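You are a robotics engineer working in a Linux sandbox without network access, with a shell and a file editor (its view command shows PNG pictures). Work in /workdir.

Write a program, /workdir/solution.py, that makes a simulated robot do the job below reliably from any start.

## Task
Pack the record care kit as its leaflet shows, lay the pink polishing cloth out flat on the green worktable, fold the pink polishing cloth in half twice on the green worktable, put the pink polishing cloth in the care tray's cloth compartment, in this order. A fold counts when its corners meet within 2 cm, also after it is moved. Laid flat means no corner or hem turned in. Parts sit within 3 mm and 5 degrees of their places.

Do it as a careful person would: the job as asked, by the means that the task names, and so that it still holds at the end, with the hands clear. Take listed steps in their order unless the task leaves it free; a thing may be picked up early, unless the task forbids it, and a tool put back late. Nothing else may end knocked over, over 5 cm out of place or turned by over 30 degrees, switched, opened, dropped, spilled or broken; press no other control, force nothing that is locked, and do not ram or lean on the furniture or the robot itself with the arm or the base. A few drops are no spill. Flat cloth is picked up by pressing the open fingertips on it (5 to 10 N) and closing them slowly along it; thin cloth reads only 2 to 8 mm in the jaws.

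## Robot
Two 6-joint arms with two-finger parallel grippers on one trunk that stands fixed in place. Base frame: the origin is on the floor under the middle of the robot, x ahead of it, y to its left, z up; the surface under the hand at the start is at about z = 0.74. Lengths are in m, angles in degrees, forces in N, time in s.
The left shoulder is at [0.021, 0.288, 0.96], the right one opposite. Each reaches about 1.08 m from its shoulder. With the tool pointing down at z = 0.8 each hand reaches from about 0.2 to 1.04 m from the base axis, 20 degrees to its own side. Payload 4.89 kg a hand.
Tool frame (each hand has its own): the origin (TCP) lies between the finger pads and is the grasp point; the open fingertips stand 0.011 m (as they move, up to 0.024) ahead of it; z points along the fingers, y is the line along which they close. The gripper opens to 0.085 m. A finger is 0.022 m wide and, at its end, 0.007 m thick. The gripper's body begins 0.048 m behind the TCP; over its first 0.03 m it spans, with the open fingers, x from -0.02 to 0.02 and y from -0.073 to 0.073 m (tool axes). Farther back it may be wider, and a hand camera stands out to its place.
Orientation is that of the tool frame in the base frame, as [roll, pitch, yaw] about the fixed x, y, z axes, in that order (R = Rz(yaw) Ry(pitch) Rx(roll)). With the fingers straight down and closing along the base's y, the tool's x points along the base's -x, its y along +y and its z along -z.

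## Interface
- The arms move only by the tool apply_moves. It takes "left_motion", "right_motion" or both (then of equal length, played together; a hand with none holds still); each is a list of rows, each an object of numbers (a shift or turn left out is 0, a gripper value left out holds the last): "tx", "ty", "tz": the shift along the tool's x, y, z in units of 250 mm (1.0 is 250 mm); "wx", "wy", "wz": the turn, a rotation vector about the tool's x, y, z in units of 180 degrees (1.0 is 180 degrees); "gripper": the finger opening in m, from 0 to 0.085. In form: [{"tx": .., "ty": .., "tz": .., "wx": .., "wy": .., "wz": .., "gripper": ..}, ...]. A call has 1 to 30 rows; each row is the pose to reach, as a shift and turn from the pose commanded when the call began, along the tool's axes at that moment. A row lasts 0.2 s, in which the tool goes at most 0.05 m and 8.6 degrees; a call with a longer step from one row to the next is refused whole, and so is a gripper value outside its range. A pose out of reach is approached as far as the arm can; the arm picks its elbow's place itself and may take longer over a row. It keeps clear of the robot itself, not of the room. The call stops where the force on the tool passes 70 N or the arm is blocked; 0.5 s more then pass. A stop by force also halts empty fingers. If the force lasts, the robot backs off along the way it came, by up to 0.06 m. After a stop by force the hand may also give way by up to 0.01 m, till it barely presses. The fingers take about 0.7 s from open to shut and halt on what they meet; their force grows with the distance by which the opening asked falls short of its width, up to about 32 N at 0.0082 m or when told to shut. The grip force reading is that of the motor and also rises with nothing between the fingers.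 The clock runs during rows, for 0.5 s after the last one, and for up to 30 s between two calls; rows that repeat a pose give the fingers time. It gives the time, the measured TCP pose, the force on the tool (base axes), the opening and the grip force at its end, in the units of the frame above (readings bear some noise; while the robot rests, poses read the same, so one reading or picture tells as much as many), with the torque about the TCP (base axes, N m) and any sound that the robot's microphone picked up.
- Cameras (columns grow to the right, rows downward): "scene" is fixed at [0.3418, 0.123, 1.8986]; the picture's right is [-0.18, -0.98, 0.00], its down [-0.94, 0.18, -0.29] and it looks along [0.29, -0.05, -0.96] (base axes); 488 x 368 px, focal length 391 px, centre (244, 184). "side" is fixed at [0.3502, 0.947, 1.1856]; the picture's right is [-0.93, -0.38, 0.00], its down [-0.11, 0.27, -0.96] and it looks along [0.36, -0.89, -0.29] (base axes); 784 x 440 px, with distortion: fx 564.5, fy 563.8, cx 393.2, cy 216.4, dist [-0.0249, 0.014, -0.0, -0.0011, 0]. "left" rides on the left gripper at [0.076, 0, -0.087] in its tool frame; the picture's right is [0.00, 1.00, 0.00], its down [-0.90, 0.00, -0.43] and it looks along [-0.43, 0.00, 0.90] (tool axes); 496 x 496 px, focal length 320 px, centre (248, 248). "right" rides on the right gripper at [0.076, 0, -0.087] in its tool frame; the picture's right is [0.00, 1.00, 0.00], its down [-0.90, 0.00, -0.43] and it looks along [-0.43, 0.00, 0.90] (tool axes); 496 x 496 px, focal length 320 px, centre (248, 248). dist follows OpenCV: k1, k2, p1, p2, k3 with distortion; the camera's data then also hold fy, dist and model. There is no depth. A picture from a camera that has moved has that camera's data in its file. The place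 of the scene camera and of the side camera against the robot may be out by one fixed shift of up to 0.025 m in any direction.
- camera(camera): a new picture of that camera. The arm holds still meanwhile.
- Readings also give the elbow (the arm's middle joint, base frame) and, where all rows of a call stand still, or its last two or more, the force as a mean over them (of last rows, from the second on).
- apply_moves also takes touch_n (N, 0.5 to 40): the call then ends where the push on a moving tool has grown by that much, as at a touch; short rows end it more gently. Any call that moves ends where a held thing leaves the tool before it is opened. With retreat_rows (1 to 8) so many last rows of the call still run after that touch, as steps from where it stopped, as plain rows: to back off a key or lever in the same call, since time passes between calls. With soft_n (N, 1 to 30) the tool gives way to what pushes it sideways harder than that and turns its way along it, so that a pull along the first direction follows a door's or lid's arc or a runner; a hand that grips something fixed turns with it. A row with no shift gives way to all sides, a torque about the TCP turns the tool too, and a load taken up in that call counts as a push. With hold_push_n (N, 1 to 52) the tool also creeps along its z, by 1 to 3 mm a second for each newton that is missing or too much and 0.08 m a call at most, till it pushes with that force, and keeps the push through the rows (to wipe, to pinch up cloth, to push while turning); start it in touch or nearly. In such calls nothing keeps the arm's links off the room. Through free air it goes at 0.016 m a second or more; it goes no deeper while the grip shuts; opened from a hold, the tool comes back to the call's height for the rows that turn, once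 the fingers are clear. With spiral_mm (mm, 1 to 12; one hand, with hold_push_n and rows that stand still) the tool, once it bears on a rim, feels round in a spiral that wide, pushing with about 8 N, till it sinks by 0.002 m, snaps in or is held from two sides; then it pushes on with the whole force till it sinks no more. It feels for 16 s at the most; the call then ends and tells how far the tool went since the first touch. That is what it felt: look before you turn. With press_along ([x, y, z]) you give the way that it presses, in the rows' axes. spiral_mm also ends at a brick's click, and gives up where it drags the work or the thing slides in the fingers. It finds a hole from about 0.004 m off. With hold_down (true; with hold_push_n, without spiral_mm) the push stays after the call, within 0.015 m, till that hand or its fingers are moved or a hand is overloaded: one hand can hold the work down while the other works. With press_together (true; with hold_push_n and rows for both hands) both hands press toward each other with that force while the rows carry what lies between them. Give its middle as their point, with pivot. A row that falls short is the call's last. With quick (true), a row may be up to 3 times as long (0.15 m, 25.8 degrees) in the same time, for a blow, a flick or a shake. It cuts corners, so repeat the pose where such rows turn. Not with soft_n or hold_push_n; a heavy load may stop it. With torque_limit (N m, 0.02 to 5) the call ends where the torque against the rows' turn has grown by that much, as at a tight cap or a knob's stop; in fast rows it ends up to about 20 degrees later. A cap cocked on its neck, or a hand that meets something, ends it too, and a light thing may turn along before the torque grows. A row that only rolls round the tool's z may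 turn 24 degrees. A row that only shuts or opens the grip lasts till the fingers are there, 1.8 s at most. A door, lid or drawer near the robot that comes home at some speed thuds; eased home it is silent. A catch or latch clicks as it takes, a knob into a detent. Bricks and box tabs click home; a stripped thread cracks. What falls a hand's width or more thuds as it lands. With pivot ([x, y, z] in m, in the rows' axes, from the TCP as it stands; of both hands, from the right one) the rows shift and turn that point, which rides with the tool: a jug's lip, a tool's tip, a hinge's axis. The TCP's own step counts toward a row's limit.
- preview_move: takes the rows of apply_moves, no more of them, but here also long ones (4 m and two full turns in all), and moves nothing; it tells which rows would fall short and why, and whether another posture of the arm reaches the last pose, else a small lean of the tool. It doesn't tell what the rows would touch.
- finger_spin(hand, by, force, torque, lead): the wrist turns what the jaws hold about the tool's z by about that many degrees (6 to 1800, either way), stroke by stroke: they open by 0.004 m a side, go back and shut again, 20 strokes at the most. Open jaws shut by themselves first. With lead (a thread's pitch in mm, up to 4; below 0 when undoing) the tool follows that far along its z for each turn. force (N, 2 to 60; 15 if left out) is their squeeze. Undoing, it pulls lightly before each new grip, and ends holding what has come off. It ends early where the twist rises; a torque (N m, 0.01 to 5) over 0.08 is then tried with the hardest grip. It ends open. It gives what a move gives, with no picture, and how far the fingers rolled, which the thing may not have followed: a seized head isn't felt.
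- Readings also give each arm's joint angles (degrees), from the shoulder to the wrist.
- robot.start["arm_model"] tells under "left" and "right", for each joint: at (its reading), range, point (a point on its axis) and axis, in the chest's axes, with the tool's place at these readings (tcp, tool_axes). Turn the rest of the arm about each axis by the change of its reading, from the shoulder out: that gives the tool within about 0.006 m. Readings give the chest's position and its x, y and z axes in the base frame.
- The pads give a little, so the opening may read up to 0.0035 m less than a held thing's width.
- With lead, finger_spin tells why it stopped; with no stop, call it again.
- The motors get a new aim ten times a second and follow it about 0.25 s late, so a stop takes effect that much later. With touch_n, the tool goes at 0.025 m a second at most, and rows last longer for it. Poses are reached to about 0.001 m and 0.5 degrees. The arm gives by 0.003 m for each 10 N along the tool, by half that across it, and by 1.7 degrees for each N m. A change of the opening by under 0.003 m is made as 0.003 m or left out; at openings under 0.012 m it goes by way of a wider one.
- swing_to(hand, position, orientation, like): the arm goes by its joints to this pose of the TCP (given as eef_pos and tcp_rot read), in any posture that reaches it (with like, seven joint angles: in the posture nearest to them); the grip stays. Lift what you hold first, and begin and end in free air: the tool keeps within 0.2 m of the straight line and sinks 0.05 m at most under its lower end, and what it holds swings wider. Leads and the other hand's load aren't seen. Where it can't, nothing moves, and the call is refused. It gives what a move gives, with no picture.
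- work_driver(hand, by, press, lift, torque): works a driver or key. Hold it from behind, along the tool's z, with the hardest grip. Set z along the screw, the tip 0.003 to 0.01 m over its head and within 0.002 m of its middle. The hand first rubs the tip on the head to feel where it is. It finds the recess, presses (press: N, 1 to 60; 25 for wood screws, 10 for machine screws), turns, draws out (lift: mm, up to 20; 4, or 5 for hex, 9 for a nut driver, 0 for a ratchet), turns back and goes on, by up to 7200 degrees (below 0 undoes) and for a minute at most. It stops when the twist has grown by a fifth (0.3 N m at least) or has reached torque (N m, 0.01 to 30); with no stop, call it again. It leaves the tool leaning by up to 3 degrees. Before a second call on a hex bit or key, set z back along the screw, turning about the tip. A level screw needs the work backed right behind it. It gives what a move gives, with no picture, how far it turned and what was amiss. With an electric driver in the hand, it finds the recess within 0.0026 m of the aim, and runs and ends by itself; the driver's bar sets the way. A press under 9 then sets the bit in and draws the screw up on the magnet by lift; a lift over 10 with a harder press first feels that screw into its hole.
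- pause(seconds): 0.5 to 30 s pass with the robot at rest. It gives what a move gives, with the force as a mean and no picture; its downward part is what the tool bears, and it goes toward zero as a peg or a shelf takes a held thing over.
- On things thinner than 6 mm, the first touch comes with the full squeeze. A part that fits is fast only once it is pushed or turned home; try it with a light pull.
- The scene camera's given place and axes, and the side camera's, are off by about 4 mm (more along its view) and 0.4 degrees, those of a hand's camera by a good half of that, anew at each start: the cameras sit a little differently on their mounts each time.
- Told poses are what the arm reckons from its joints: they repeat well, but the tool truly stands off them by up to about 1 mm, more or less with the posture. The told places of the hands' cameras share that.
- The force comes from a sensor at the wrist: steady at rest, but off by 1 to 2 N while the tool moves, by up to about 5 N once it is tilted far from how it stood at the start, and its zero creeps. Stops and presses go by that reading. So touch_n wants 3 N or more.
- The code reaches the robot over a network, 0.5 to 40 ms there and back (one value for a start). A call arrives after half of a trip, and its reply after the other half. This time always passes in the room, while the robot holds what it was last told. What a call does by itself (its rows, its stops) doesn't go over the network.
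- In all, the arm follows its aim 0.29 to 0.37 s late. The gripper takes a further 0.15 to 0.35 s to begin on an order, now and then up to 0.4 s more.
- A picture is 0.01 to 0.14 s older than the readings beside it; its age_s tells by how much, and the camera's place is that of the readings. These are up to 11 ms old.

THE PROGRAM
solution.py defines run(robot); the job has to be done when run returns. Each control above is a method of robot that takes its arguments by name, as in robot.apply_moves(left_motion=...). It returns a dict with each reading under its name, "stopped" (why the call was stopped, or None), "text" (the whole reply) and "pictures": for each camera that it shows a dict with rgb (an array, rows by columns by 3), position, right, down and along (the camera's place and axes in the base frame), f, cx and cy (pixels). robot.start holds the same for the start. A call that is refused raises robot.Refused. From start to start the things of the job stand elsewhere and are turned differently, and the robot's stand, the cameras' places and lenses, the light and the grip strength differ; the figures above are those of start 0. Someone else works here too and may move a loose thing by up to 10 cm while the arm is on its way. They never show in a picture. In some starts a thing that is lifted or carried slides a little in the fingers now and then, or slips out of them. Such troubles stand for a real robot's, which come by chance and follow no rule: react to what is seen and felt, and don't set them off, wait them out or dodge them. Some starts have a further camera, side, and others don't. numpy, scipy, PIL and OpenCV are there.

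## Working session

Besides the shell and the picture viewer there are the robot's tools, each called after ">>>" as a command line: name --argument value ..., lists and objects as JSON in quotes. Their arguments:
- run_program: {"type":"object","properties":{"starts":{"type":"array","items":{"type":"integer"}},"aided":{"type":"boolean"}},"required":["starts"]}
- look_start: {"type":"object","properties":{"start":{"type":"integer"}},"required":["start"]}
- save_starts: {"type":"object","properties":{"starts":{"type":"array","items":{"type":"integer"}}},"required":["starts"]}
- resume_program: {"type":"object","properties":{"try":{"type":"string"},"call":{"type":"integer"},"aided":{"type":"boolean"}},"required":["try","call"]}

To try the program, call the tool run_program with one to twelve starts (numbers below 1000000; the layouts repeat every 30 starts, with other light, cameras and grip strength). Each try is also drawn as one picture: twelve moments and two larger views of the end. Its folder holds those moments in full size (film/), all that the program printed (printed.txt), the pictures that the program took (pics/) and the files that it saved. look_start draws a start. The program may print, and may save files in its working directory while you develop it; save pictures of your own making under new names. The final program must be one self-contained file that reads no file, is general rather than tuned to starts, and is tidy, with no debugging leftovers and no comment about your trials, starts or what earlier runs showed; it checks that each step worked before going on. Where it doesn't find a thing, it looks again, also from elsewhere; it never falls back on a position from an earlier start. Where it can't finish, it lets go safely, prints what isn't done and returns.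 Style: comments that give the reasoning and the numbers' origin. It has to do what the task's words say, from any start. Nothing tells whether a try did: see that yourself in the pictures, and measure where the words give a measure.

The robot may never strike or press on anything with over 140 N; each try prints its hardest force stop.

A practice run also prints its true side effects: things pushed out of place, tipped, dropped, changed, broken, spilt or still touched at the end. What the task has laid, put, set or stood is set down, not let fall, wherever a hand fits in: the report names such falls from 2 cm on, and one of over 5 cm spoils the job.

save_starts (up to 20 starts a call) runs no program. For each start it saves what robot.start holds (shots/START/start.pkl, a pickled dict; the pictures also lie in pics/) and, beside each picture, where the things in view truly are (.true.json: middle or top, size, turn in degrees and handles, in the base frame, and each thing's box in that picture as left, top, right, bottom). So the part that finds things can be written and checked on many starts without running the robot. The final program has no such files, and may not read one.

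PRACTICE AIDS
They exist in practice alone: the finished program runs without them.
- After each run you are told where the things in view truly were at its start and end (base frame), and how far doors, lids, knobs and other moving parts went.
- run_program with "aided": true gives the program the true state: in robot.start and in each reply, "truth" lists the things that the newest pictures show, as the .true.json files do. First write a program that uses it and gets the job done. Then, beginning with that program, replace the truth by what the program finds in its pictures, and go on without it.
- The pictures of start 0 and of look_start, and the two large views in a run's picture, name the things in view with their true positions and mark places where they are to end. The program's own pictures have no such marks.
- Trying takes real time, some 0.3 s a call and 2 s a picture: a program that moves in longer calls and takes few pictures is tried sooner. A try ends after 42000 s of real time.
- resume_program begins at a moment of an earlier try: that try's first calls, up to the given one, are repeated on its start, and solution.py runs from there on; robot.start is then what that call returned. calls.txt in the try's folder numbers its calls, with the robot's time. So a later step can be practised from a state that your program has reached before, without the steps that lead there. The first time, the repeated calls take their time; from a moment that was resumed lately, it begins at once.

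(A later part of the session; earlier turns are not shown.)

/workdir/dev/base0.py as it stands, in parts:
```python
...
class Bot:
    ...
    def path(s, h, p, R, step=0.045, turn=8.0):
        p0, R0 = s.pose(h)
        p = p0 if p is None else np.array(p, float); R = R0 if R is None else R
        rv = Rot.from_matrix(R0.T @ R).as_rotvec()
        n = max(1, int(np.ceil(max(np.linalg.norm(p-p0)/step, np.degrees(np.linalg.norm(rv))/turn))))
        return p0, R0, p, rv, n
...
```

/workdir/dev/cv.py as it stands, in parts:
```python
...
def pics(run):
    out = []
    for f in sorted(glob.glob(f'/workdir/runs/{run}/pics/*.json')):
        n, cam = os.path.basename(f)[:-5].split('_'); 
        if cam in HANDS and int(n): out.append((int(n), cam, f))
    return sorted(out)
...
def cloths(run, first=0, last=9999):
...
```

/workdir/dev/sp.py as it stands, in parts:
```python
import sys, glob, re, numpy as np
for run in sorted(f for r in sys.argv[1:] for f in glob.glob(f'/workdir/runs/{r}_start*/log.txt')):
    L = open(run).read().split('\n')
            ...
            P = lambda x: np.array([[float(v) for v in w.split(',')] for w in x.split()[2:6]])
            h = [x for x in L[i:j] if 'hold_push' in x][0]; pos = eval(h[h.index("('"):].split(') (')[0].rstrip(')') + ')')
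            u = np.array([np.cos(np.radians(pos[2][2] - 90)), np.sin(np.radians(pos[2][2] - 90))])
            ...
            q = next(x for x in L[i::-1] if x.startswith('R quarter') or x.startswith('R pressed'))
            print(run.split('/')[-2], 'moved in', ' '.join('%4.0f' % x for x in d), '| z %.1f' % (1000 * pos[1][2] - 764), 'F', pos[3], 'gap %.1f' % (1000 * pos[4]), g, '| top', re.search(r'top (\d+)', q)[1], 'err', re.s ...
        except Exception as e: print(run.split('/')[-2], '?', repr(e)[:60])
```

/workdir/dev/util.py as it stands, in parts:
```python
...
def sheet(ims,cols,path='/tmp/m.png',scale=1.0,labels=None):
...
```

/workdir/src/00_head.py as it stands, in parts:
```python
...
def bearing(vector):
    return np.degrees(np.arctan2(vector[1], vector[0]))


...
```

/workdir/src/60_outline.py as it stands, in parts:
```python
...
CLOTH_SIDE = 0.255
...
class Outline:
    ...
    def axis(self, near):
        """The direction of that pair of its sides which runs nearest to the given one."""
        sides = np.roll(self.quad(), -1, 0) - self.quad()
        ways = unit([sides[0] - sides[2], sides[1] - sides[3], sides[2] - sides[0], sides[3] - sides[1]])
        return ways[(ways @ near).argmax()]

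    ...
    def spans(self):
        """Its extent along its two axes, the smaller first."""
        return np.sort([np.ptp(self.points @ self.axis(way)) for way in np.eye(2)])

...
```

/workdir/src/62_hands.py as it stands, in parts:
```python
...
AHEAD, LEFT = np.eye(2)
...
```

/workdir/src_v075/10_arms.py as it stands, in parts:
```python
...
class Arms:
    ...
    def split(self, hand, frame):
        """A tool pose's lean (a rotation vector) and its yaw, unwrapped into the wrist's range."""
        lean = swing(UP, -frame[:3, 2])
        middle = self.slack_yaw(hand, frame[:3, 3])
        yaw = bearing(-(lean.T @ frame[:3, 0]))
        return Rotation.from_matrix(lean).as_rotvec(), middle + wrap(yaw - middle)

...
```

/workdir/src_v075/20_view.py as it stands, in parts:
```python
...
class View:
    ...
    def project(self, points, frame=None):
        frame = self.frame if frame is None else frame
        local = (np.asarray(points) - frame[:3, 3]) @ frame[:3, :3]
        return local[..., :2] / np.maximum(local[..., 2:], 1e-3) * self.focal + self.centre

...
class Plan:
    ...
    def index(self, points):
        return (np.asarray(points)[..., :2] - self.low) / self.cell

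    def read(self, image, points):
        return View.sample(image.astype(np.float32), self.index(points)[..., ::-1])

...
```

```bash
cd /workdir/runs; ls 076_start1029; head -c 1500 076_start1029/calls.txt; echo; wc -l 076*/calls.txt; grep -c "R pressed" 075*/log.txt
```

```text
calls.txt
film
film.png
pics
printed.txt
solution.py
1 2.4 s apply_moves
2 3.5 s apply_moves
3 3.5 s camera
4 5.2 s apply_moves
5 5.3 s camera
6 6.8 s apply_moves
7 6.9 s camera
8 9.3 s apply_moves
9 9.4 s camera
10 11.5 s apply_moves
11 11.6 s camera
12 13.7 s apply_moves
13 13.7 s camera
14 18.7 s apply_moves
15 18.7 s camera
16 19.1 s preview_move
17 21.6 s apply_moves
18 21.6 s camera
19 22.7 s apply_moves
20 24.0 s apply_moves
21 26.2 s apply_moves
22 30.0 s apply_moves
23 30.0 s camera
24 31.4 s apply_moves
25 33.4 s apply_moves
26 34.7 s apply_moves
27 36.5 s apply_moves
28 36.5 s camera
29 38.5 s apply_moves
30 38.5 s camera
31 38.8 s preview_move
32 42.0 s apply_moves
33 42.0 s camera
34 43.2 s apply_moves
35 44.5 s apply_moves
36 46.6 s apply_moves
37 52.7 s apply_moves
38 52.8 s camera
39 54.2 s apply_moves
40 55.9 s apply_moves
41 57.2 s apply_moves
42 59.4 s apply_moves
43 61.1 s apply_moves
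44 61.2 s camera
45 63.2 s apply_moves
46 63.2 s camera
47 63.5 s preview_move
48 65.9 s apply_moves
49 65.9 s camera
50 67.0 s apply_moves
51 68.1 s apply_moves
52 70.5 s apply_moves
53 74.7 s apply_moves
54 74.7 s camera
55 76.1 s apply_moves
56 78.1 s apply_moves
57 79.4 s apply_moves
58 81.2 s apply_moves
59 81.2 s camera
60 83.4 s apply_moves
61 83.4 s camera
62 83.7 s preview_move
63 85.9 s apply_moves
64 85.9 s camera
65 87.1 s apply_moves
66 88.3 s apply_moves
67 90.6 s apply_moves
68 95.5 s apply_moves
69 95.6 s camera
70 97.2 s apply_moves
71 99.1 s apply_moves
72 101.1 s apply_moves
73 102.9 s apply_moves
74 102.9 s 
   533 076_start1021/calls.txt
   292 076_start1022/calls.txt
   292 076_start1023/calls.txt
   326 076_start1024/calls.txt
   395 076_start1025/calls.txt
   316 076_start1026/calls.txt
   281 076_start1027/calls.txt
   797 076_start1028/calls.txt
   748 076_start1029/calls.txt
   315 076_start1031/calls.txt
   586 076_start1032/calls.txt
   750 076_start1033/calls.txt
  5631 total
075_start827/log.txt:0
075_start840/log.txt:0
075_start856/log.txt:0
075_start857/log.txt:0
075_start862/log.txt:1
075_start870/log.txt:0
075_start875/log.txt:1
075_start880/log.txt:0
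075_start886/log.txt:1
075_start892/log.txt:1
075_start894/log.txt:0
075_start898/log.txt:1
```

```bash
cd /workdir; cat dev/cv.py; ls runs/076_start1029/pics | head -80 | tr '\n' ' '; cat runs/076_start1029/pics/$(ls runs/076_start1029/pics | grep json | head -1); ls runs/076_start1029/film
```

```text
"""cv.py cols RUN [first last] : top views of the cloth in a clean run, with measures"""
import sys, os, json; from lib import *
from PIL import Image
def pics(run):
    out = []
    for f in sorted(glob.glob(f'/workdir/runs/{run}/pics/*.json')):
        n, cam = os.path.basename(f)[:-5].split('_'); 
        if cam in HANDS and int(n): out.append((int(n), cam, f))
    return sorted(out)
def view(f, gains=None):
    p = json.load(open(f)); p['rgb'] = np.array(Image.open(f[:-5] + '.png').convert('RGB'))
    return View(p, opening=0.085) if gains is None else View(p, np.eye(4), 0.085, gains)
def cloths(run, first=0, last=9999):
    G = {}
    for n, cam, f in pics(run):
        if cam not in G: V = view(f); G[cam] = white_balance(V.smooth[V.clear > 0])
        if 'left' not in G or not first <= n <= last: continue
        z = json.load(open(f))['position'][2]
        if z < 1.0: continue
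        V = view(f, G[cam]); o = Outline.find(V)
        if o is not None: yield n, cam, V, o
def top(V, c, S, N, z0=.743):
    u = (np.arange(N) - N / 2) * S / N; P = np.dstack([c[0] - u[:, None] + 0 * u, c[1] - u[None] + 0 * u[:, None], np.full((N, N), z0)])
    px = V.project(P).astype('f4'); o = cv2.remap(V.rgb.astype('f4'), px[..., 0], px[..., 1], cv2.INTER_CUBIC)
    return (255 * np.clip((o / 255. - .12) * 1.45, 0, 1)).astype('u1')
if __name__ == '__main__':
    ims, lab = [], []; N = int(os.environ.get('N', 195)); S = float(os.environ.get('SPAN', .38))
    for a in sys.argv[2:]:
        run, *r = a.split(':'); run = run.replace('_', '_start'); sel = None
        if r and '-' not in r[0]: sel = [int(x) for x in r[0].split(',')]; r = ['%d-%d' % (min(sel), max(sel))]
        for n, cam, V, o in cloths(run, *([int(x) for x in r[0].split('-')] if r else [])):
            if sel and n not in sel: continue
            q = o.quad(); sq = [c for c in o.corners() if 60 < c.angle < 110]
            print(run[-4:], n, cam[0], 'share %.3f' % (o.area / CLOTH_SIDE ** 2), 'spans', (1000 * o.spans()).round(), 'sides', (1000 * o.sides()).round(), 'diag %.0f' % (1000 * np.ptp(dist(q[:2], q[2:]))), 'sq', ''.join('01'[any(dist(c.tip, p) < .008 for c in sq)] for p in q), 'FLAT' * bool(lies_flat(o)), 'flat' * bool(lies_flat(o, .935)), '' if o.real.all() else 'cut')
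            ims.append(top(V, o.middle, S, N)); lab.append(f'{run[-2:]} {n} {o.area / CLOTH_SIDE ** 2:.2f}')
    sheet(ims, int(sys.argv[1]), labels=lab)
000_left.json 000_left.png 000_right.json 000_right.png 000_scene.json 000_scene.png 000_side.json 000_side.png 003_right.json 003_right.png 006_right.json 006_right.png 008_right.json 008_right.png 010_right.json 010_right.png 013_right.json 013_right.png 015_right.json 015_right.png 018_right.json 018_right.png 021_right.json 021_right.png 028_right.json 028_right.png 034_right.json 034_right.png 036_right.json 036_right.png 040_right.json 040_right.png 046_right.json 046_right.png 053_right.json 053_right.png 055_right.json 055_right.png 059_right.json 059_right.png 065_right.json 065_right.png 071_right.json 071_right.png 073_right.json 073_right.png 076_right.json 076_right.png 083_right.json 083_right.png 089_right.json 089_right.png 091_right.json 091_right.png 095_right.json 095_right.png 101_right.json 101_right.png 107_right.json 107_right.png 109_right.json 109_right.png 113_right.json 113_right.png 117_right.json 117_right.png 123_right.json 123_right.png 128_right.json 128_right.png 131_right.json 131_right.png 134_right.json 134_right.png 140_right.json 140_right.png 145_right.json 145_right.png 147_right.json 147_right.png {"position": [0.4719, 0.122, 1.1458], "right": [-0.0014, 1.0, -0.0003], "down": [0.903, 0.0014, 0.4296], "along": [0.4296, 0.0003, -0.903], "f": 319.5, "cx": 248.0, "cy": 248.0, "age_s": 0.032}00_0s.png
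01_36s.png
02_96s.png
03_141s.png
04_200s.png
05_310s.png
06_429s.png
07_676s.png
08_794s.png
09_929s.png
10_1145s.png
11_1324s.png
```

```bash
cd /workdir/dev; cat > cs2.py <<'E'
import sys; from cv import *
for run in sorted(os.path.basename(f) for f in glob.glob('/workdir/runs/076_*')):
    calls = [l.split() for l in open(f'/workdir/runs/{run}/calls.txt')]
    t = [0] + [float(c[1]) for c in calls]; names = [''] + [c[3] for c in calls]
    P = pics(run); L = [(n, o.area / CLOTH_SIDE ** 2, o.middle, o.spans(), o) for n, cam, V, o in cloths(run, 140) if o.real.all()]
    # picture numbers skip previews? map by order
    cams = [i for i, n in enumerate(names) if n == 'camera']; pn = [p[0] for p in P]
    idx = dict(zip(pn, cams))
    for a, b in zip(L, L[1:]):
        if 0.22 < a[1] < 0.3 and a[3].max() < 0.145 and b[1] < 0.36 and b[2][1] < a[2][1] - 0.15:
            i, j = idx[a[0]], idx[b[0]]
            print(run[-4:], a[0], b[0], 'call', i, 'Q', (1000 * a[2]).round(), (1000 * a[3]).round(), 'ax %.0f' % bearing(a[4].axis(-AHEAD)), 'T', (1000 * b[2]).round(), (1000 * b[3]).round(), ' '.join('%s%.1f' % ('C' if names[k] == 'camera' else '', t[k] - t[k - 1]) for k in range(i + 1, j + 1)))
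E
python cs2.py
```

```text
1021 282 299 call 246 Q [558. 189.] [135. 136.] ax -168 T [663. -78.] [155. 167.] 2.2 C0.0 2.4 1.5 1.4 3.6 1.1 6.6 2.7 2.2 0.8 1.1 1.0 1.9 C0.0
1021 567 582 call 514 Q [556. 187.] [131. 135.] ax -169 T [685. -72.] [143. 149.] 2.0 C0.1 2.4 1.4 1.4 3.7 1.0 6.6 2.6 2.9 0.9 1.2 1.0 1.9 C0.0
1022 312 329 call 273 Q [595. 231.] [133. 135.] ax -168 T [730. -21.] [144. 144.] 2.3 C0.0 2.4 1.5 1.5 3.7 1.1 6.6 2.7 2.3 0.9 1.3 1.0 2.0 C0.0
1023 313 329 call 273 Q [559. 238.] [133. 136.] ax -171 T [676. -21.] [145. 145.] 2.3 C0.0 2.3 1.4 1.5 3.6 1.1 6.5 2.6 2.1 0.9 1.0 1.1 1.9 C0.0
1024 349 365 call 307 Q [557. 286.] [138. 139.] ax -168 T [572.  32.] [149. 149.] 2.3 C0.0 2.2 1.4 1.4 3.6 1.0 6.3 2.6 2.0 0.8 1.0 1.1 1.3 C0.1
1025 422 438 call 376 Q [555. 232.] [134. 134.] ax -169 T [580. -22.] [144. 147.] 2.4 C0.0 2.2 1.5 1.5 3.6 1.1 6.3 2.7 2.5 0.9 1.1 1.1 2.0 C0.0
1026 335 351 call 297 Q [551. 187.] [138. 139.] ax -168 T [531. -68.] [147. 151.] 2.1 C0.0 2.1 1.4 1.4 3.5 1.0 5.0 2.7 2.4 0.8 1.3 1.0 1.8 C0.1
1027 301 317 call 262 Q [553. 286.] [135. 136.] ax -168 T [681.  31.] [146. 146.] 2.4 C0.0 2.4 1.5 1.4 4.3 1.1 6.6 2.7 2.0 0.9 1.0 1.0 1.9 C0.1
1028 310 326 call 272 Q [556. 189.] [135. 139.] ax -167 T [569. -71.] [156. 162.] 2.2 C0.0 2.2 1.5 1.5 3.5 1.1 6.2 2.7 2.1 0.9 1.3 1.0 2.0 C0.0
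1028 599 614 call 546 Q [560. 187.] [134. 136.] ax -171 T [577. -68.] [146. 160.] 2.3 C0.0 2.1 1.5 1.5 3.6 1.1 6.1 2.7 2.1 0.8 1.3 1.1 2.0 C0.0
1029 301 318 call 263 Q [558. 136.] [135. 138.] ax -170 T [ 585. -132.] [155. 164.] 2.2 C0.1 2.3 1.5 1.5 3.8 1.8 6.4 2.7 2.6 1.0 1.3 1.1 2.1 C0.0
1031 337 353 call 296 Q [554. 136.] [131. 133.] ax -169 T [ 586. -121.] [141. 146.] 2.1 C0.0 2.3 1.6 1.5 3.7 1.1 6.4 2.7 2.1 0.9 1.4 1.1 2.0 C0.0
1032 478 495 call 429 Q [552. 236.] [132. 134.] ax -172 T [ 552. -327.] [147. 161.] 2.3 C0.0 3.0 1.4 2.3 3.6 1.0 6.6 6.4 2.6 2.0 0.8 1.0 1.0 1.8 C0.0
1033 409 425 call 366 Q [555. 138.] [132. 139.] ax -168 T [ 627. -119.] [151. 158.] 2.1 C0.0 2.1 1.5 1.5 3.6 1.3 6.5 2.6 3.0 0.9 1.1 1.0 2.0 C0.0
```

```bash
cd /workdir/dev; cat > cs3.py <<'E'
from cv import *
B = [('1021', 282, 299), ('1028', 310, 326), ('1028', 599, 614), ('1029', 301, 318), ('1032', 478, 495), ('1033', 409, 425)]
G = [('1022', 312, 329), ('1023', 313, 329), ('1024', 349, 365), ('1025', 422, 438), ('1027', 301, 317), ('1031', 337, 353)]
ims, lab = [], []
def enh(V, c, z):
    S, N = .2, 250
    u = (np.arange(N) - N / 2) * S / N; P = np.dstack([c[0] - u[:, None] + 0 * u, c[1] - u[None] + 0 * u[:, None], np.full((N, N), z)])
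    px = V.project(P).astype('f4'); o = cv2.remap(cv2.GaussianBlur(V.rgb.astype('f4'), (0, 0), 0.7), px[..., 0], px[..., 1], cv2.INTER_CUBIC)
    g = o.mean(2); m = np.median(g[100:150, 100:150]); g = np.clip((g / m - 0.72) / 0.42, 0, 1)
    return (255 * np.dstack([g, g, g])).astype('u1')
for group in (B, G):
    for k in (1, 2):
        for e in group:
            for n, cam, V, o in cloths('076_start' + e[0], e[k], e[k]):
                ims.append(enh(V, o.middle, .744)); lab.append(f'{e[0]} {n}')
sheet(ims, 6, labels=lab)
E
python cs3.py
```

```text
(no output)
```

View /tmp/m.png

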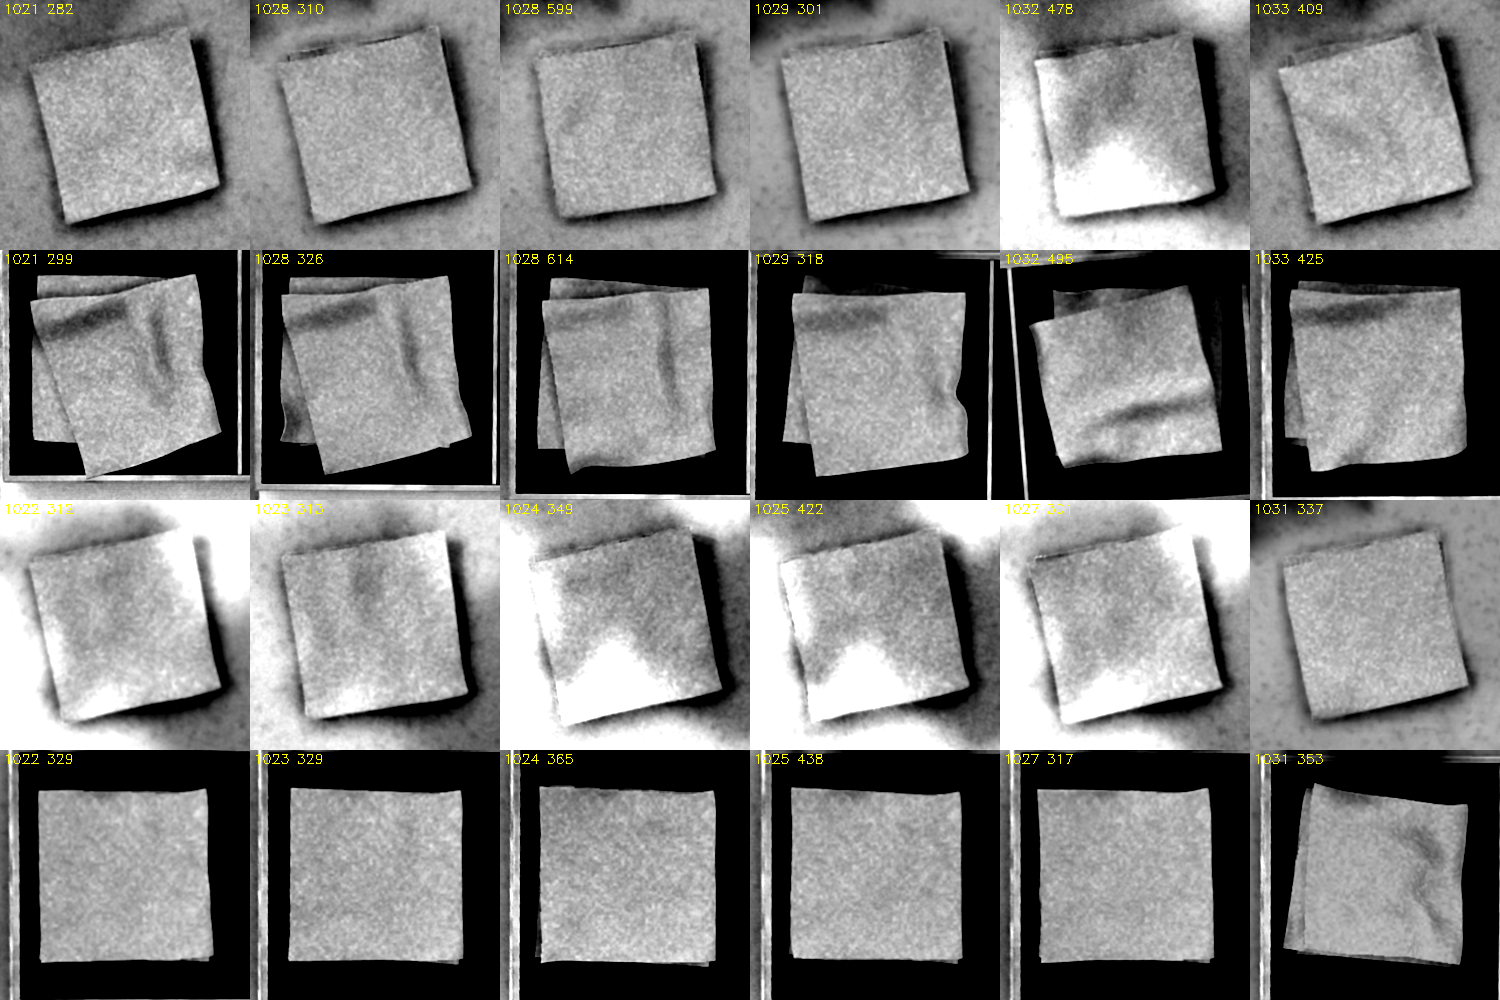

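```bash
cd /workdir/dev; cat > cs4.py <<'E'
import re, sys
from cv import *
def enh(V, c, z, S=.2, N=170):
    u = (np.arange(N) - N / 2) * S / N; P = np.dstack([c[0] - u[:, None] + 0 * u, c[1] - u[None] + 0 * u[:, None], np.full((N, N), z)])
    px = V.project(P).astype('f4'); o = cv2.remap(cv2.GaussianBlur(V.rgb.astype('f4'), (0, 0), 0.7), px[..., 0], px[..., 1], cv2.INTER_CUBIC)
    g = o.mean(2); m = np.median(g[N * 2 // 5:N * 3 // 5, N * 2 // 5:N * 3 // 5]); g = np.clip((g / m - 0.72) / 0.42, 0, 1)
    return (255 * np.dstack([g, g, g])).astype('u1')
rows = []
for run in sorted(f for r in sys.argv[1:] for f in glob.glob(f'/workdir/runs/{r}_start*/log.txt')):
    L = open(run).read().split('\n')
    for i, l in enumerate(L):
        if not l.startswith('> stow'): continue
        try:
            h = [x for x in L[i:] if 'hold_push' in x][0]; pos = eval(h[h.index("('"):].split(') (')[0].rstrip(')') + ')')
            j = next(k for k in range(i, len(L)) if L[k].startswith('R tray'))
            pic = next(x for x in L[j::-1] if ' pic ' in x and 'scene' not in x)
            rows.append((pos[1][1], pos[1][0], run.split('/')[-2], int(re.search(r'\[(\d+)\]', pic)[1]), pic.split()[2], re.search(r'err (\d+)', L[j])[1]))
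        except Exception as e: print(run, repr(e))
ims, lab = [], []
for y, x, run, n, v, err in sorted(rows):
    print(run, x, y, n, v, err)
    P = pics(run); last = None
    for nn, cam, V, o in cloths(run, P[-4][0]): last = (V, o)
    if last: ims.append(enh(last[0], last[1].middle, .744)); lab.append(f'{run[1:3]} {run[-3:]} y{1000*y:.0f} e{err}')
sheet(ims, 9, labels=lab)
E
python cs4.py 071 072 073
```

```text
072_start929 0.5108 0.0768 171 v038 10
072_start923 0.511 0.0798 174 v038 12
072_start926 0.5082 0.1223 175 v039 12
071_start970 0.5093 0.1226 406 v070 25
071_start977 0.5099 0.1232 255 v048 22
073_start887 0.5113 0.124 223 v045 9
072_start911 0.5118 0.124 164 v037 10
073_start943 0.5101 0.1244 160 v036 10
073_start940 0.5105 0.1268 178 v040 10
072_start924 0.5088 0.1279 164 v037 11
072_start909 0.5137 0.1289 163 v037 10
073_start954 0.5118 0.1291 162 v037 13
071_start975 0.5106 0.1325 161 v037 13
073_start922 0.5122 0.178 234 v044 9
071_start960 0.5085 0.1787 280 v053 42
071_start968 0.51 0.1789 174 v038 14
071_start985 0.5091 0.1793 161 v037 13
072_start914 0.51 0.1794 184 v039 11
072_start927 0.511 0.1814 176 v039 10
071_start982 0.5109 0.1842 241 v045 30
073_start932 0.5452 0.2197 198 v043 13
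071_start972 0.51 0.2287 176 v040 14
071_start962 0.5559 0.2294 160 v036 13
071_start988 0.5073 0.2311 159 v036 15
072_start907 0.5105 0.2773 163 v037 10
071_start979 0.509 0.2898 163 v037 12
```

View /tmp/m.png

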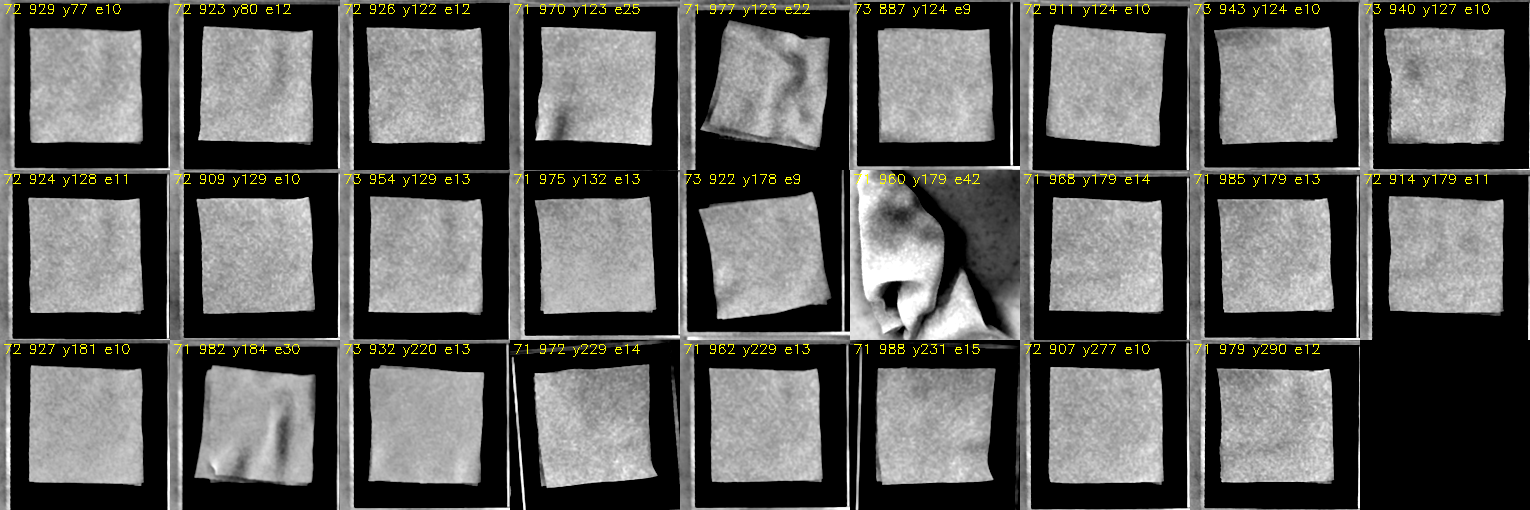

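```bash
cd /workdir/runs; diff 073_start940/solution.py 076_start1029/solution.py | grep -v '^>\? *#' | cut -c1-200 | head -220
```

```text
12c12
< from scipy import ndimage, optimize
---
> from scipy import ndimage
622c622,623
<         for names in (("edge", "edge_way", "edge_face", "edge_other", "crease"), ("skin", "skin_normal", "skin_colour")):
---
>         for names in (("edge", "edge_way", "edge_face", "edge_other", "crease"),
>                       ("skin", "skin_normal", "skin_colour")):
747,749c748,750
<             return np.concatenate([
<                 ((view.project(apply(trial, points), None if seat is None else view.told @ seat) - found) * normals).sum(1)
<                 for view, (points, found, normals, _, _) in zip(views, matches)])
---
>             eyes = [None if seat is None else view.told @ seat for view in views]
>             return np.concatenate([((view.project(apply(trial, points), eye) - found) * normals).sum(1)
>                                    for view, eye, (points, found, normals, _, _) in zip(views, eyes, matches)])
753c754,755
<         change = robust_step(residuals, size, weights, reach / 4, np.array([1e4, 1e4, 1e2, *[1e4] * 3, *[1e3] * 3])[:size])
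---
>         stiffness = np.array([1e4, 1e4, 1e2, *[1e4] * 3, *[1e3] * 3])
>         change = robust_step(residuals, size, weights, reach / 4, stiffness[:size])
1428,1429c1430,1431
<         slid = max((refine(part, frame, [view], reaches=(4, 3, 2)) for _, frame in slide(part, turned, [view], shifts)[:3]),
<                    key=lambda frame: likeness(part, frame, [view])[0])
---
>         fits = [refine(part, frame, [view], reaches=(4, 3, 2)) for _, frame in slide(part, turned, [view], shifts)[:3]]
>         slid = max(fits, key=lambda frame: likeness(part, frame, [view])[0])
1610,1613d1611
<     def box(self):
<         """The corners of the smallest rectangle round it."""
<         return cv2.boxPoints(cv2.minAreaRect((1000 * self.points).astype(np.float32))) / 1000
< 
1616c1614
<         box = self.box()
---
>         box = cv2.boxPoints(cv2.minAreaRect((1000 * self.points).astype(np.float32)))
1646,1647c1644,1645
<         return min(self.corners() + [None], key=lambda corner: dist(corner.tip, tip) if corner else 0.02) \
<             or Corner(tip, across, 180, 0.0, 0.0)
---
>         pointed = [corner for corner in self.corners() if dist(corner.tip, tip) < 0.02]
>         return min(pointed, key=lambda corner: dist(corner.tip, tip), default=Corner(tip, across, 180, 0.0, 0.0))
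1885,1887c1883,1886
<                     tracks[hand] = [shifted(self.arms.aim[hand], level((gaps[0] - gap) / 2 * np.array(drift),
<                                                                        firmly * 0.6 * (fingertip(gap) - fingertip(gaps[0]))))
<                                     for gap in np.pad(np.maximum(gaps, 0.006), (3, 2), "edge")]
---
>                     shifts = [level((gaps[0] - gap) / 2 * np.array(drift),
>                                     firmly * 0.6 * (fingertip(gap) - fingertip(gaps[0])))
>                               for gap in np.pad(np.maximum(gaps, 0.006), (3, 2), "edge")]
>                     tracks[hand] = [shifted(self.arms.aim[hand], shift) for shift in shifts]
1923,1924c1922,1924
<         self.arms.play({hand: [backed_off(self.arms.aim[hand], fingertip(gap or 0.0) - fingertip(0.0)) for gap in openings]
<                         for hand in hands}, {hand: openings for hand in hands}, hold_push_n=4.0)
---
>         tracks = {hand: [backed_off(self.arms.aim[hand], fingertip(gap or 0.0) - fingertip(0.0)) for gap in openings]
>                   for hand in hands}
>         self.arms.play(tracks, {hand: openings for hand in hands}, hold_push_n=4.0)
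1929,1930c1929,1931
<             heights = {hand: self.tip(hand)[2] - self.ground_at(self.tip(hand)[:2]) for hand in hands if self.holds(hand)}
<             high = {hand: shifted(self.arms.aim[hand], (0.015 - height) * UP) for hand, height in heights.items() if height > 0.028}
---
>             heights = {hand: self.tip(hand)[2] - self.ground_at(self.tip(hand)[:2]) for hand in hands}
>             high = {hand: shifted(self.arms.aim[hand], (0.015 - height) * UP)
>                     for hand, height in heights.items() if height > 0.028 and self.holds(hand)}
1942,1943c1943
< ASTRIDE, ON_TOP, FAR_IN = (0.013, 0.060), (0.028, 0.046), (0.042, 0.046)
< BLUNT = 105                         # a point that is blunter than this is a fold, and may have a corner under it
---
> ASTRIDE, ON_TOP = (0.013, 0.060), (0.028, 0.046)
1945c1945
< HEM_APART = CLOTH_SIDE - 0.022       # the fingertips' distance with a hem just straight between them
---
> HEM_APART = CLOTH_SIDE - 0.022      # the fingertips' distance with a hem just straight between them
1950,1953d1949
< # The last fingertip places of a pull: how far short of the landing, and how high. What is held far in would
< # be run over by its own tip, so it is carried higher and laid out backward.
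< BY_THE_TIP = ((0.03, 0.02), (0.0, 0.006))
< BEHIND_THE_TIP = ((0.09, 0.06), (-0.02, 0.07), (0.0, 0.04), (0.02, 0.015), (0.035, 0.006))
1961c1957
<     """Whether the outline has that share of the cloth's area, its sides' length and four square corners.
---
>     """Whether the outline has that share of the cloth's area and sides, like diagonals and four square corners.
1964c1960
<     leaves two blunt ones, and hems that are rolled toward a corner make it pointed.
---
>     leaves two blunt ones and shortens a diagonal; hems that are rolled toward a corner make it pointed.
2004,2005c2000,2001
<     def pinches_for(self, hand, corner, yaw, ways=None):
<         ways = ways or ((ON_TOP, ASTRIDE) if self.stuck and corner.angle > 75 else (ASTRIDE, ON_TOP))
---
>     def pinches_for(self, hand, corner, yaw):
>         ways = (ON_TOP, ASTRIDE) if self.stuck and corner.angle > 75 else (ASTRIDE, ON_TOP)
2071c2067,2068
<             return sum(sorted(corner.chance for corner in cloth.corners() if (corner.tip - cloth.middle) @ out > 0)[-2:])
---
>             chances = [corner.chance for corner in cloth.corners() if (corner.tip - cloth.middle) @ out > 0]
>             return sum(sorted(chances)[-2:])
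2097c2094
<     def draw(self, hand, yaw, hang, marks=BY_THE_TIP):
---
>     def draw(self, hand, yaw, hang):
2103c2100
<                  for back, z in marks]
---
>                  for back, z in ((0.03, 0.02), (0.0, 0.006))]
2119,2120d2115
<         # A pinch astride a fold would crimp the flap under it for good.
<         ways, marks = ((FAR_IN, ON_TOP, ASTRIDE), BEHIND_THE_TIP) if corner.angle > BLUNT else (None, BY_THE_TIP)
2123c2118
<                 pinches = self.pinches_for(hand, corner, yaw, ways)
---
>                 pinches = self.pinches_for(hand, corner, yaw)
2127c2122
<                     self.draw(hand, yaw + turn, hang, marks)
---
>                     self.draw(hand, yaw + turn, hang)
2484a2480,2482
2486,2650c2484,2502
< # ---- development shim (not part of the final program)
< import time as _time, pickle as _pickle, os as _os
< np.set_printoptions(precision=4, suppress=True, linewidth=220)
< _log = open('log.txt', 'w', buffering=1)
< def log(*a): print(*a, file=_log)
< TRUTH = {}
< class Spy:
<     """Wraps the robot: logs calls, keeps the truth, saves pictures with their data."""
<     def __init__(s, robot):
<         s._r = robot; s.Refused = robot.Refused; s.n = 0; s.t0 = _time.time(); s.tag = ''
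<         s.start = dict(robot.start); s.note(robot.start); s.last = s.start; s.calls = 0
<         if 'left_eef_pos' not in s.start:
<             s.start.update(robot.pause(seconds=0.5))
<         if 'arm_model' not in s.start:
<             s.start['arm_model'] = {'left': {'point': [[0.06, 0.42, 0]]}, 'right': {'point': [[0.06, -0.42, 0]]}}
<         s.meta = []
<     def note(s, r):
<         for t in r.get('truth', []) or []: TRUTH[t['name']] = t
<     def camera(s, camera):
<         r = s._r.camera(camera=camera); s.note(r); s.calls += 1
<         p = r['pictures'][camera]; s.n += 1
<         _pickle.dump(dict(pic={k: (cv2.imencode('.png', v)[1] if k == 'rgb' else v) for k, v in p.items()}, camera=camera, truth=r.get('truth'), all=dict(TRUTH), tag=s.tag,
<                           last={k: v for k, v in s.last.items() if k not in ('pictures', 'truth', 'text')}), open('v%03d.pkl' % s.n, 'wb'))
<         log(' [%d] pic v%03d' % (s.calls, s.n), camera, s.tag)
<         return r
<     def preview_move(s, **kw):
<         r = s._r.preview_move(**kw); s.calls += 1
<         if any('fall short' in k for k in r): log(' [%d] preview' % s.calls, r['text'].replace('\n', ' | ')[:300])
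<         return r
<     def __getattr__(s, name):
<         f = getattr(s._r, name)
<         def call(**kw):
<             t0 = _time.time(); r = f(**kw); s.last = r; s.calls += 1
<             hs = [h for h in HANDS if h + '_motion' in kw] or HANDS
<             n = len(kw.get(hs[0] + '_motion', []))
<             log(' [%d]' % s.calls, name[:5], n, {k: v for k, v in kw.items() if 'motion' not in k} or '', 'real %.0f/%.0f' % (_time.time() - t0, _time.time() - s.t0), 't', r.get('time'), r['stopped'
<                 *[(h[0], r[h + '_eef_pos'], r[h + '_tcp_rot'], r[h + '_ft_force'], r[h + '_finger_gap']) for h in hs],
<                 *[l for l in r['text'].split('\n') if not l.startswith(('time', 'left', 'right', 'chest', 'truth'))])
<             return r
<         return call
< 
< def _short(x):
<     if isinstance(x, Part): return x.name
<     if isinstance(x, np.ndarray): return ('T%s/%.0f' % (x[:3, 3].round(4), angle_between(x[:3, 2], UP))) if x.shape == (4, 4) else str(x.round(3)) if x.size < 9 else 'arr'
<     if isinstance(x, (tuple, list)): return '(' + ','.join(map(_short, x[:6])) + ')'
<     if isinstance(x, dict): return '{' + ','.join(_short(k) for k in x) + '}'
<     if isinstance(x, (float, np.floating)): return '%.4g' % x
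<     if isinstance(x, (bool, np.bool_, int, str, type(None), np.integer)): return str(x)
<     return '.'
< SPY = []
< def trace(owner, *names, enter=False):
<     for name in names:
<         def wrap_(f, name=name):
<             def g(*a, **k):
<                 args = ','.join(s for s in map(_short, a) if s != '.')
<                 if enter:
<                     log('>', name, args)
<                     if SPY: old, SPY[0].tag = SPY[0].tag, name + ':' + args[:24]
<                 r = f(*a, **k)
<                 if enter and SPY: SPY[0].tag = old
<                 log('<', name, args[:40] if enter else args[:120], '->', _short(r)); return r
<             return g
<         if owner is None: globals()[name] = wrap_(globals()[name])
<         else: setattr(owner, name, wrap_(getattr(owner, name)))
< TN = dict(zip([p.name for p in KIT], ['green bubble level', 'walnut record brush', 'purple stylus gel pot', 'black stylus scale', 'silver record weight', 'red stylus box', 'yellow stylus brush', 'or
< def report_parts():
<     t = TRUTH.get('record care tray')
<     if not t: return
<     T = pose([*t['centre'][:2], 0], spin(UP, t['yaw'])); bad = []
<     for p in KIT:
<         q = TRUTH.get(TN[p.name])
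<         if q and (dist(p.middle(T @ p.pocket), q['centre']) > 0.003 or q['tilt'] > 4): bad.append((p.name, q['centre'], q['tilt']))
<     log('RESULT parts not seated:', bad)
< def truth(tag):
<     t = TRUTH.get('pink polishing cloth')
<     if not t: return np.zeros((4, 3))
<     C = np.array(t['own_corners']); d = lambda i, j: '%.0f' % (1000 * dist(C[i], C[j]))
<     log('CLOTH', tag, *['%.0f,%.0f,%.0f' % tuple((c - [0, 0, TABLE_Z]) * 1000) for c in C], 'open', t['lies_open'], 'top %.0f' % (1000 * (t['top_z'] - TABLE_Z)), 'd', d(0, 1), d(1, 2), d(2, 3), d(3,
< LAST = np.zeros((4, 3))
< def who(tip):
<     d = dist(LAST[:, :2], tip); return '*%d' % d.argmin() if d.min() < 0.015 else '-'
< _see = ClothHands.see
< def see(self, *a, **k):
<     o = _see(self, *a, **k); C = truth('see'); q = o.quad()
<     log('  OUT sides', (dist(q, np.roll(q, -1, 0)) * 1000).round(), 'span', (1000 * o.spans()).round(), 'area %.3f' % (o.area / CLOTH_SIDE ** 2), 'FLAT' * bool(lies_flat(o)), o.real.all(), *['%.0f,%
<     return o
< ClothHands.see = see
< _lg = ClothHands.let_go
< def lg(self, *hands, **kw):
<     SPY[0].camera('scene'); truth('letgo'); _lg(self, *hands, **kw)
< ClothHands.let_go = lg
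< _dr = ClothHands.drape
< def dr(self, hands, *a, **kw):
<     SPY[0].camera('side' if 'side' in SPY[0].start.get('pictures', {'side': 1}) else 'scene'); truth('hanging')
<     log('  GRIP', *['%s:%s/%.0f' % (h[0], dist(LAST, self.tip(h)).argmin(), 1000 * dist(LAST, self.tip(h)).min()) for h in hands], '%.0f' % (1000 * dist(*map(self.tip, HANDS))), a[0])
<     return _dr(self, hands, *a, **kw)
< ClothHands.drape = dr
< _pi = ClothHands.close
< def pi(self, hands, **k):
<     g = {h: self.arms.gap(h) for h in hands}; _pi(self, hands, **k)
```

```bash
cd /workdir/dev; ls ../runs | cut -c1-3 | uniq -c | tail -16; python cs4.py 069 070 068 067 2>&1 | tail -40; grep -c "hold_push" ../runs/069*/log.txt; grep -n "EDGE_PINCH" ../runs/069*/solution.py | head -3
```

```text
     12 061
     10 062
      1 063
      1 064
      1 065
     12 066
     12 067
     12 068
     12 069
     12 070
     12 071
     12 072
     12 073
      1 074
     12 075
     12 076
/workdir/runs/068_start110/log.txt StopIteration()
/workdir/runs/068_start123/log.txt StopIteration()
/workdir/runs/068_start126/log.txt StopIteration()
/workdir/runs/068_start140/log.txt StopIteration()
/workdir/runs/068_start351/log.txt StopIteration()
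/workdir/runs/068_start421/log.txt StopIteration()
/workdir/runs/068_start451/log.txt StopIteration()
/workdir/runs/068_start883/log.txt StopIteration()
/workdir/runs/068_start913/log.txt StopIteration()
/workdir/runs/068_start94/log.txt StopIteration()
/workdir/runs/068_start96/log.txt StopIteration()
/workdir/runs/070_start110/log.txt StopIteration()
/workdir/runs/070_start123/log.txt StopIteration()
/workdir/runs/070_start124/log.txt StopIteration()
/workdir/runs/070_start126/log.txt StopIteration()
/workdir/runs/070_start140/log.txt StopIteration()
/workdir/runs/070_start351/log.txt StopIteration()
/workdir/runs/070_start421/log.txt StopIteration()
/workdir/runs/070_start451/log.txt StopIteration()
/workdir/runs/070_start883/log.txt StopIteration()
/workdir/runs/070_start913/log.txt StopIteration()
/workdir/runs/070_start94/log.txt StopIteration()
/workdir/runs/070_start96/log.txt StopIteration()
Traceback (most recent call last):
  File "/workdir/dev/cs4.py", line 25, in <module>
    sheet(ims, 9, labels=lab)
    ~~~~~^^^^^^^^^^^^^^^^^^^^
  File "/workdir/dev/util.py", line 6, in sheet
    h=max(i.shape[0] for i in ims); w=max(i.shape[1] for i in ims); rows=-(-len(ims)//cols)
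ValueError: max() iterable argument is empty
../runs/069_start110/log.txt:2
../runs/069_start123/log.txt:4
../runs/069_start124/log.txt:4
../runs/069_start126/log.txt:5
../runs/069_start140/log.txt:4
../runs/069_start351/log.txt:4
../runs/069_start421/log.txt:4
../runs/069_start451/log.txt:4
../runs/069_start883/log.txt:2
../runs/069_start913/log.txt:2
../runs/069_start94/log.txt:5
../runs/069_start96/log.txt:5
../runs/069_start110/solution.py:2129:EDGE_PINCHES = ((0.012, 0.050), (0.015, 0.060))
../runs/069_start110/solution.py:2226:                pinches = self.pinches(hand, yaw, [(edge - depth * out, opening) for depth, opening in EDGE_PINCHES],
../runs/069_start110/solution.py:2530:    global EDGE_PINCHES
```

```bash
cd /workdir/dev; grep -n "drift\|EDGE_PINCH" c6.py k1.py k3.py k4.py q0.py | cut -c1-240; ls -lt --time-style=full-iso *.py | head -30 | awk '{print $6,$7,$9}' | cut -c1-19,30-; cat shim.py | head -40; cat build.sh
```

```text
c6.py:15:    global EDGE_PINCHES, STOW_REACH, OVER_THE_RIM
c6.py:17:        EDGE_PINCHES, STOW_REACH = ((0.006, 0.040), (0.012, 0.050)), 0.043
c6.py:19:    log('VAR', EDGE_PINCHES[0])
k1.py:8:    global EDGE_PINCHES, STOW_REACH, OVER_THE_RIM
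k1.py:9:    EDGE_PINCHES, STOW_REACH = ((0.006, 0.040), (0.012, 0.050)), 0.043
k3.py:33:    if not f.take({'drift': -out}, left=left): log('R across missed'); f.let_go('left'); return
k4.py:2:EDGE_PINCHES = ((0.006, 0.040), (0.012, 0.050)); STOW_REACH = 0.043
q0.py:22:    global EDGE_PINCHES, STOW_REACH, OVER_THE_RIM
q0.py:23:    EDGE_PINCHES, STOW_REACH = ((0.006, 0.040), (0.012, 0.050)), 0.043
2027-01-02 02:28:19 cs4.py
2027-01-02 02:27:36 cs3.py
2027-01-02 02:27:00 cs2.py
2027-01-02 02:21:10 sp.py
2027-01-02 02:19:53 sq.py
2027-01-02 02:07:57 cv.py
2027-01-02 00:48:11 clean_076.py
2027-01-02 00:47:59 lint.py
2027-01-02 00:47:46 n3.py
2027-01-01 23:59:39 mock.py
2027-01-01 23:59:39 mock2.py
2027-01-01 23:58:11 st6.py
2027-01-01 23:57:01 st5.py
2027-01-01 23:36:31 u1.py
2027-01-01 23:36:31 r0.py
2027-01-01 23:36:31 mkr.py
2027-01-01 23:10:23 st4.py
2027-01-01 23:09:24 st3.py
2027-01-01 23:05:57 st2.py
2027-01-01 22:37:47 st.py
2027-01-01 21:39:34 n1.py
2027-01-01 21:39:16 c0.py
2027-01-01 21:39:16 n2.py
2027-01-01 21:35:56 wb.py
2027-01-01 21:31:11 pk.py
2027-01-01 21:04:37 k6.py
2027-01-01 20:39:15 idx.py
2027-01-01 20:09:42 k5.py
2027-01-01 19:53:15 k4.py
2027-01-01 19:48:19 raw.py

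# ---- development shim (not part of the final program)
import time as _time, pickle as _pickle, os as _os
np.set_printoptions(precision=4, suppress=True, linewidth=220)
_log = open('log.txt', 'w', buffering=1)
def log(*a): print(*a, file=_log)
TRUTH = {}
class Spy:
    """Wraps the robot: logs calls, keeps the truth, saves pictures with their data."""
    def __init__(s, robot):
        s._r = robot; s.Refused = robot.Refused; s.n = 0; s.t0 = _time.time(); s.tag = ''
        s.start = dict(robot.start); s.note(robot.start); s.last = s.start; s.calls = 0
        if 'left_eef_pos' not in s.start:
            s.start.update(robot.pause(seconds=0.5))
        if 'arm_model' not in s.start:
            s.start['arm_model'] = {'left': {'point': [[0.06, 0.42, 0]]}, 'right': {'point': [[0.06, -0.42, 0]]}}
        s.meta = []
    def note(s, r):
        for t in r.get('truth', []) or []: TRUTH[t['name']] = t
    def camera(s, camera):
        r = s._r.camera(camera=camera); s.note(r); s.calls += 1
        p = r['pictures'][camera]; s.n += 1
        _pickle.dump(dict(pic={k: (cv2.imencode('.png', v)[1] if k == 'rgb' else v) for k, v in p.items()}, camera=camera, truth=r.get('truth'), all=dict(TRUTH), tag=s.tag,
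                          last={k: v for k, v in s.last.items() if k not in ('pictures', 'truth', 'text')}), open('v%03d.pkl' % s.n, 'wb'))
        log(' [%d] pic v%03d' % (s.calls, s.n), camera, s.tag)
        return r
    def preview_move(s, **kw):
        r = s._r.preview_move(**kw); s.calls += 1
        if any('fall short' in k for k in r): log(' [%d] preview' % s.calls, r['text'].replace('\n', ' | ')[:300])
        return r
    def __getattr__(s, name):
        f = getattr(s._r, name)
        def call(**kw):
            t0 = _time.time(); r = f(**kw); s.last = r; s.calls += 1
            hs = [h for h in HANDS if h + '_motion' in kw] or HANDS
            n = len(kw.get(hs[0] + '_motion', []))
            log(' [%d]' % s.calls, name[:5], n, {k: v for k, v in kw.items() if 'motion' not in k} or '', 'real %.0f/%.0f' % (_time.time() - t0, _time.time() - s.t0), 't', r.get('time'), r['stopped'] or '',
                *[(h[0], r[h + '_eef_pos'], r[h + '_tcp_rot'], r[h + '_ft_force'], r[h + '_finger_gap']) for h in hs],
                *[l for l in r['text'].split('\n') if not l.startswith(('time', 'left', 'right', 'chest', 'truth'))])
            return r
#!/bin/bash
cd /workdir; cat $(ls src/*.py | grep -v 90_run) dev/shim.py dev/trace.py "$@" > solution.py
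```

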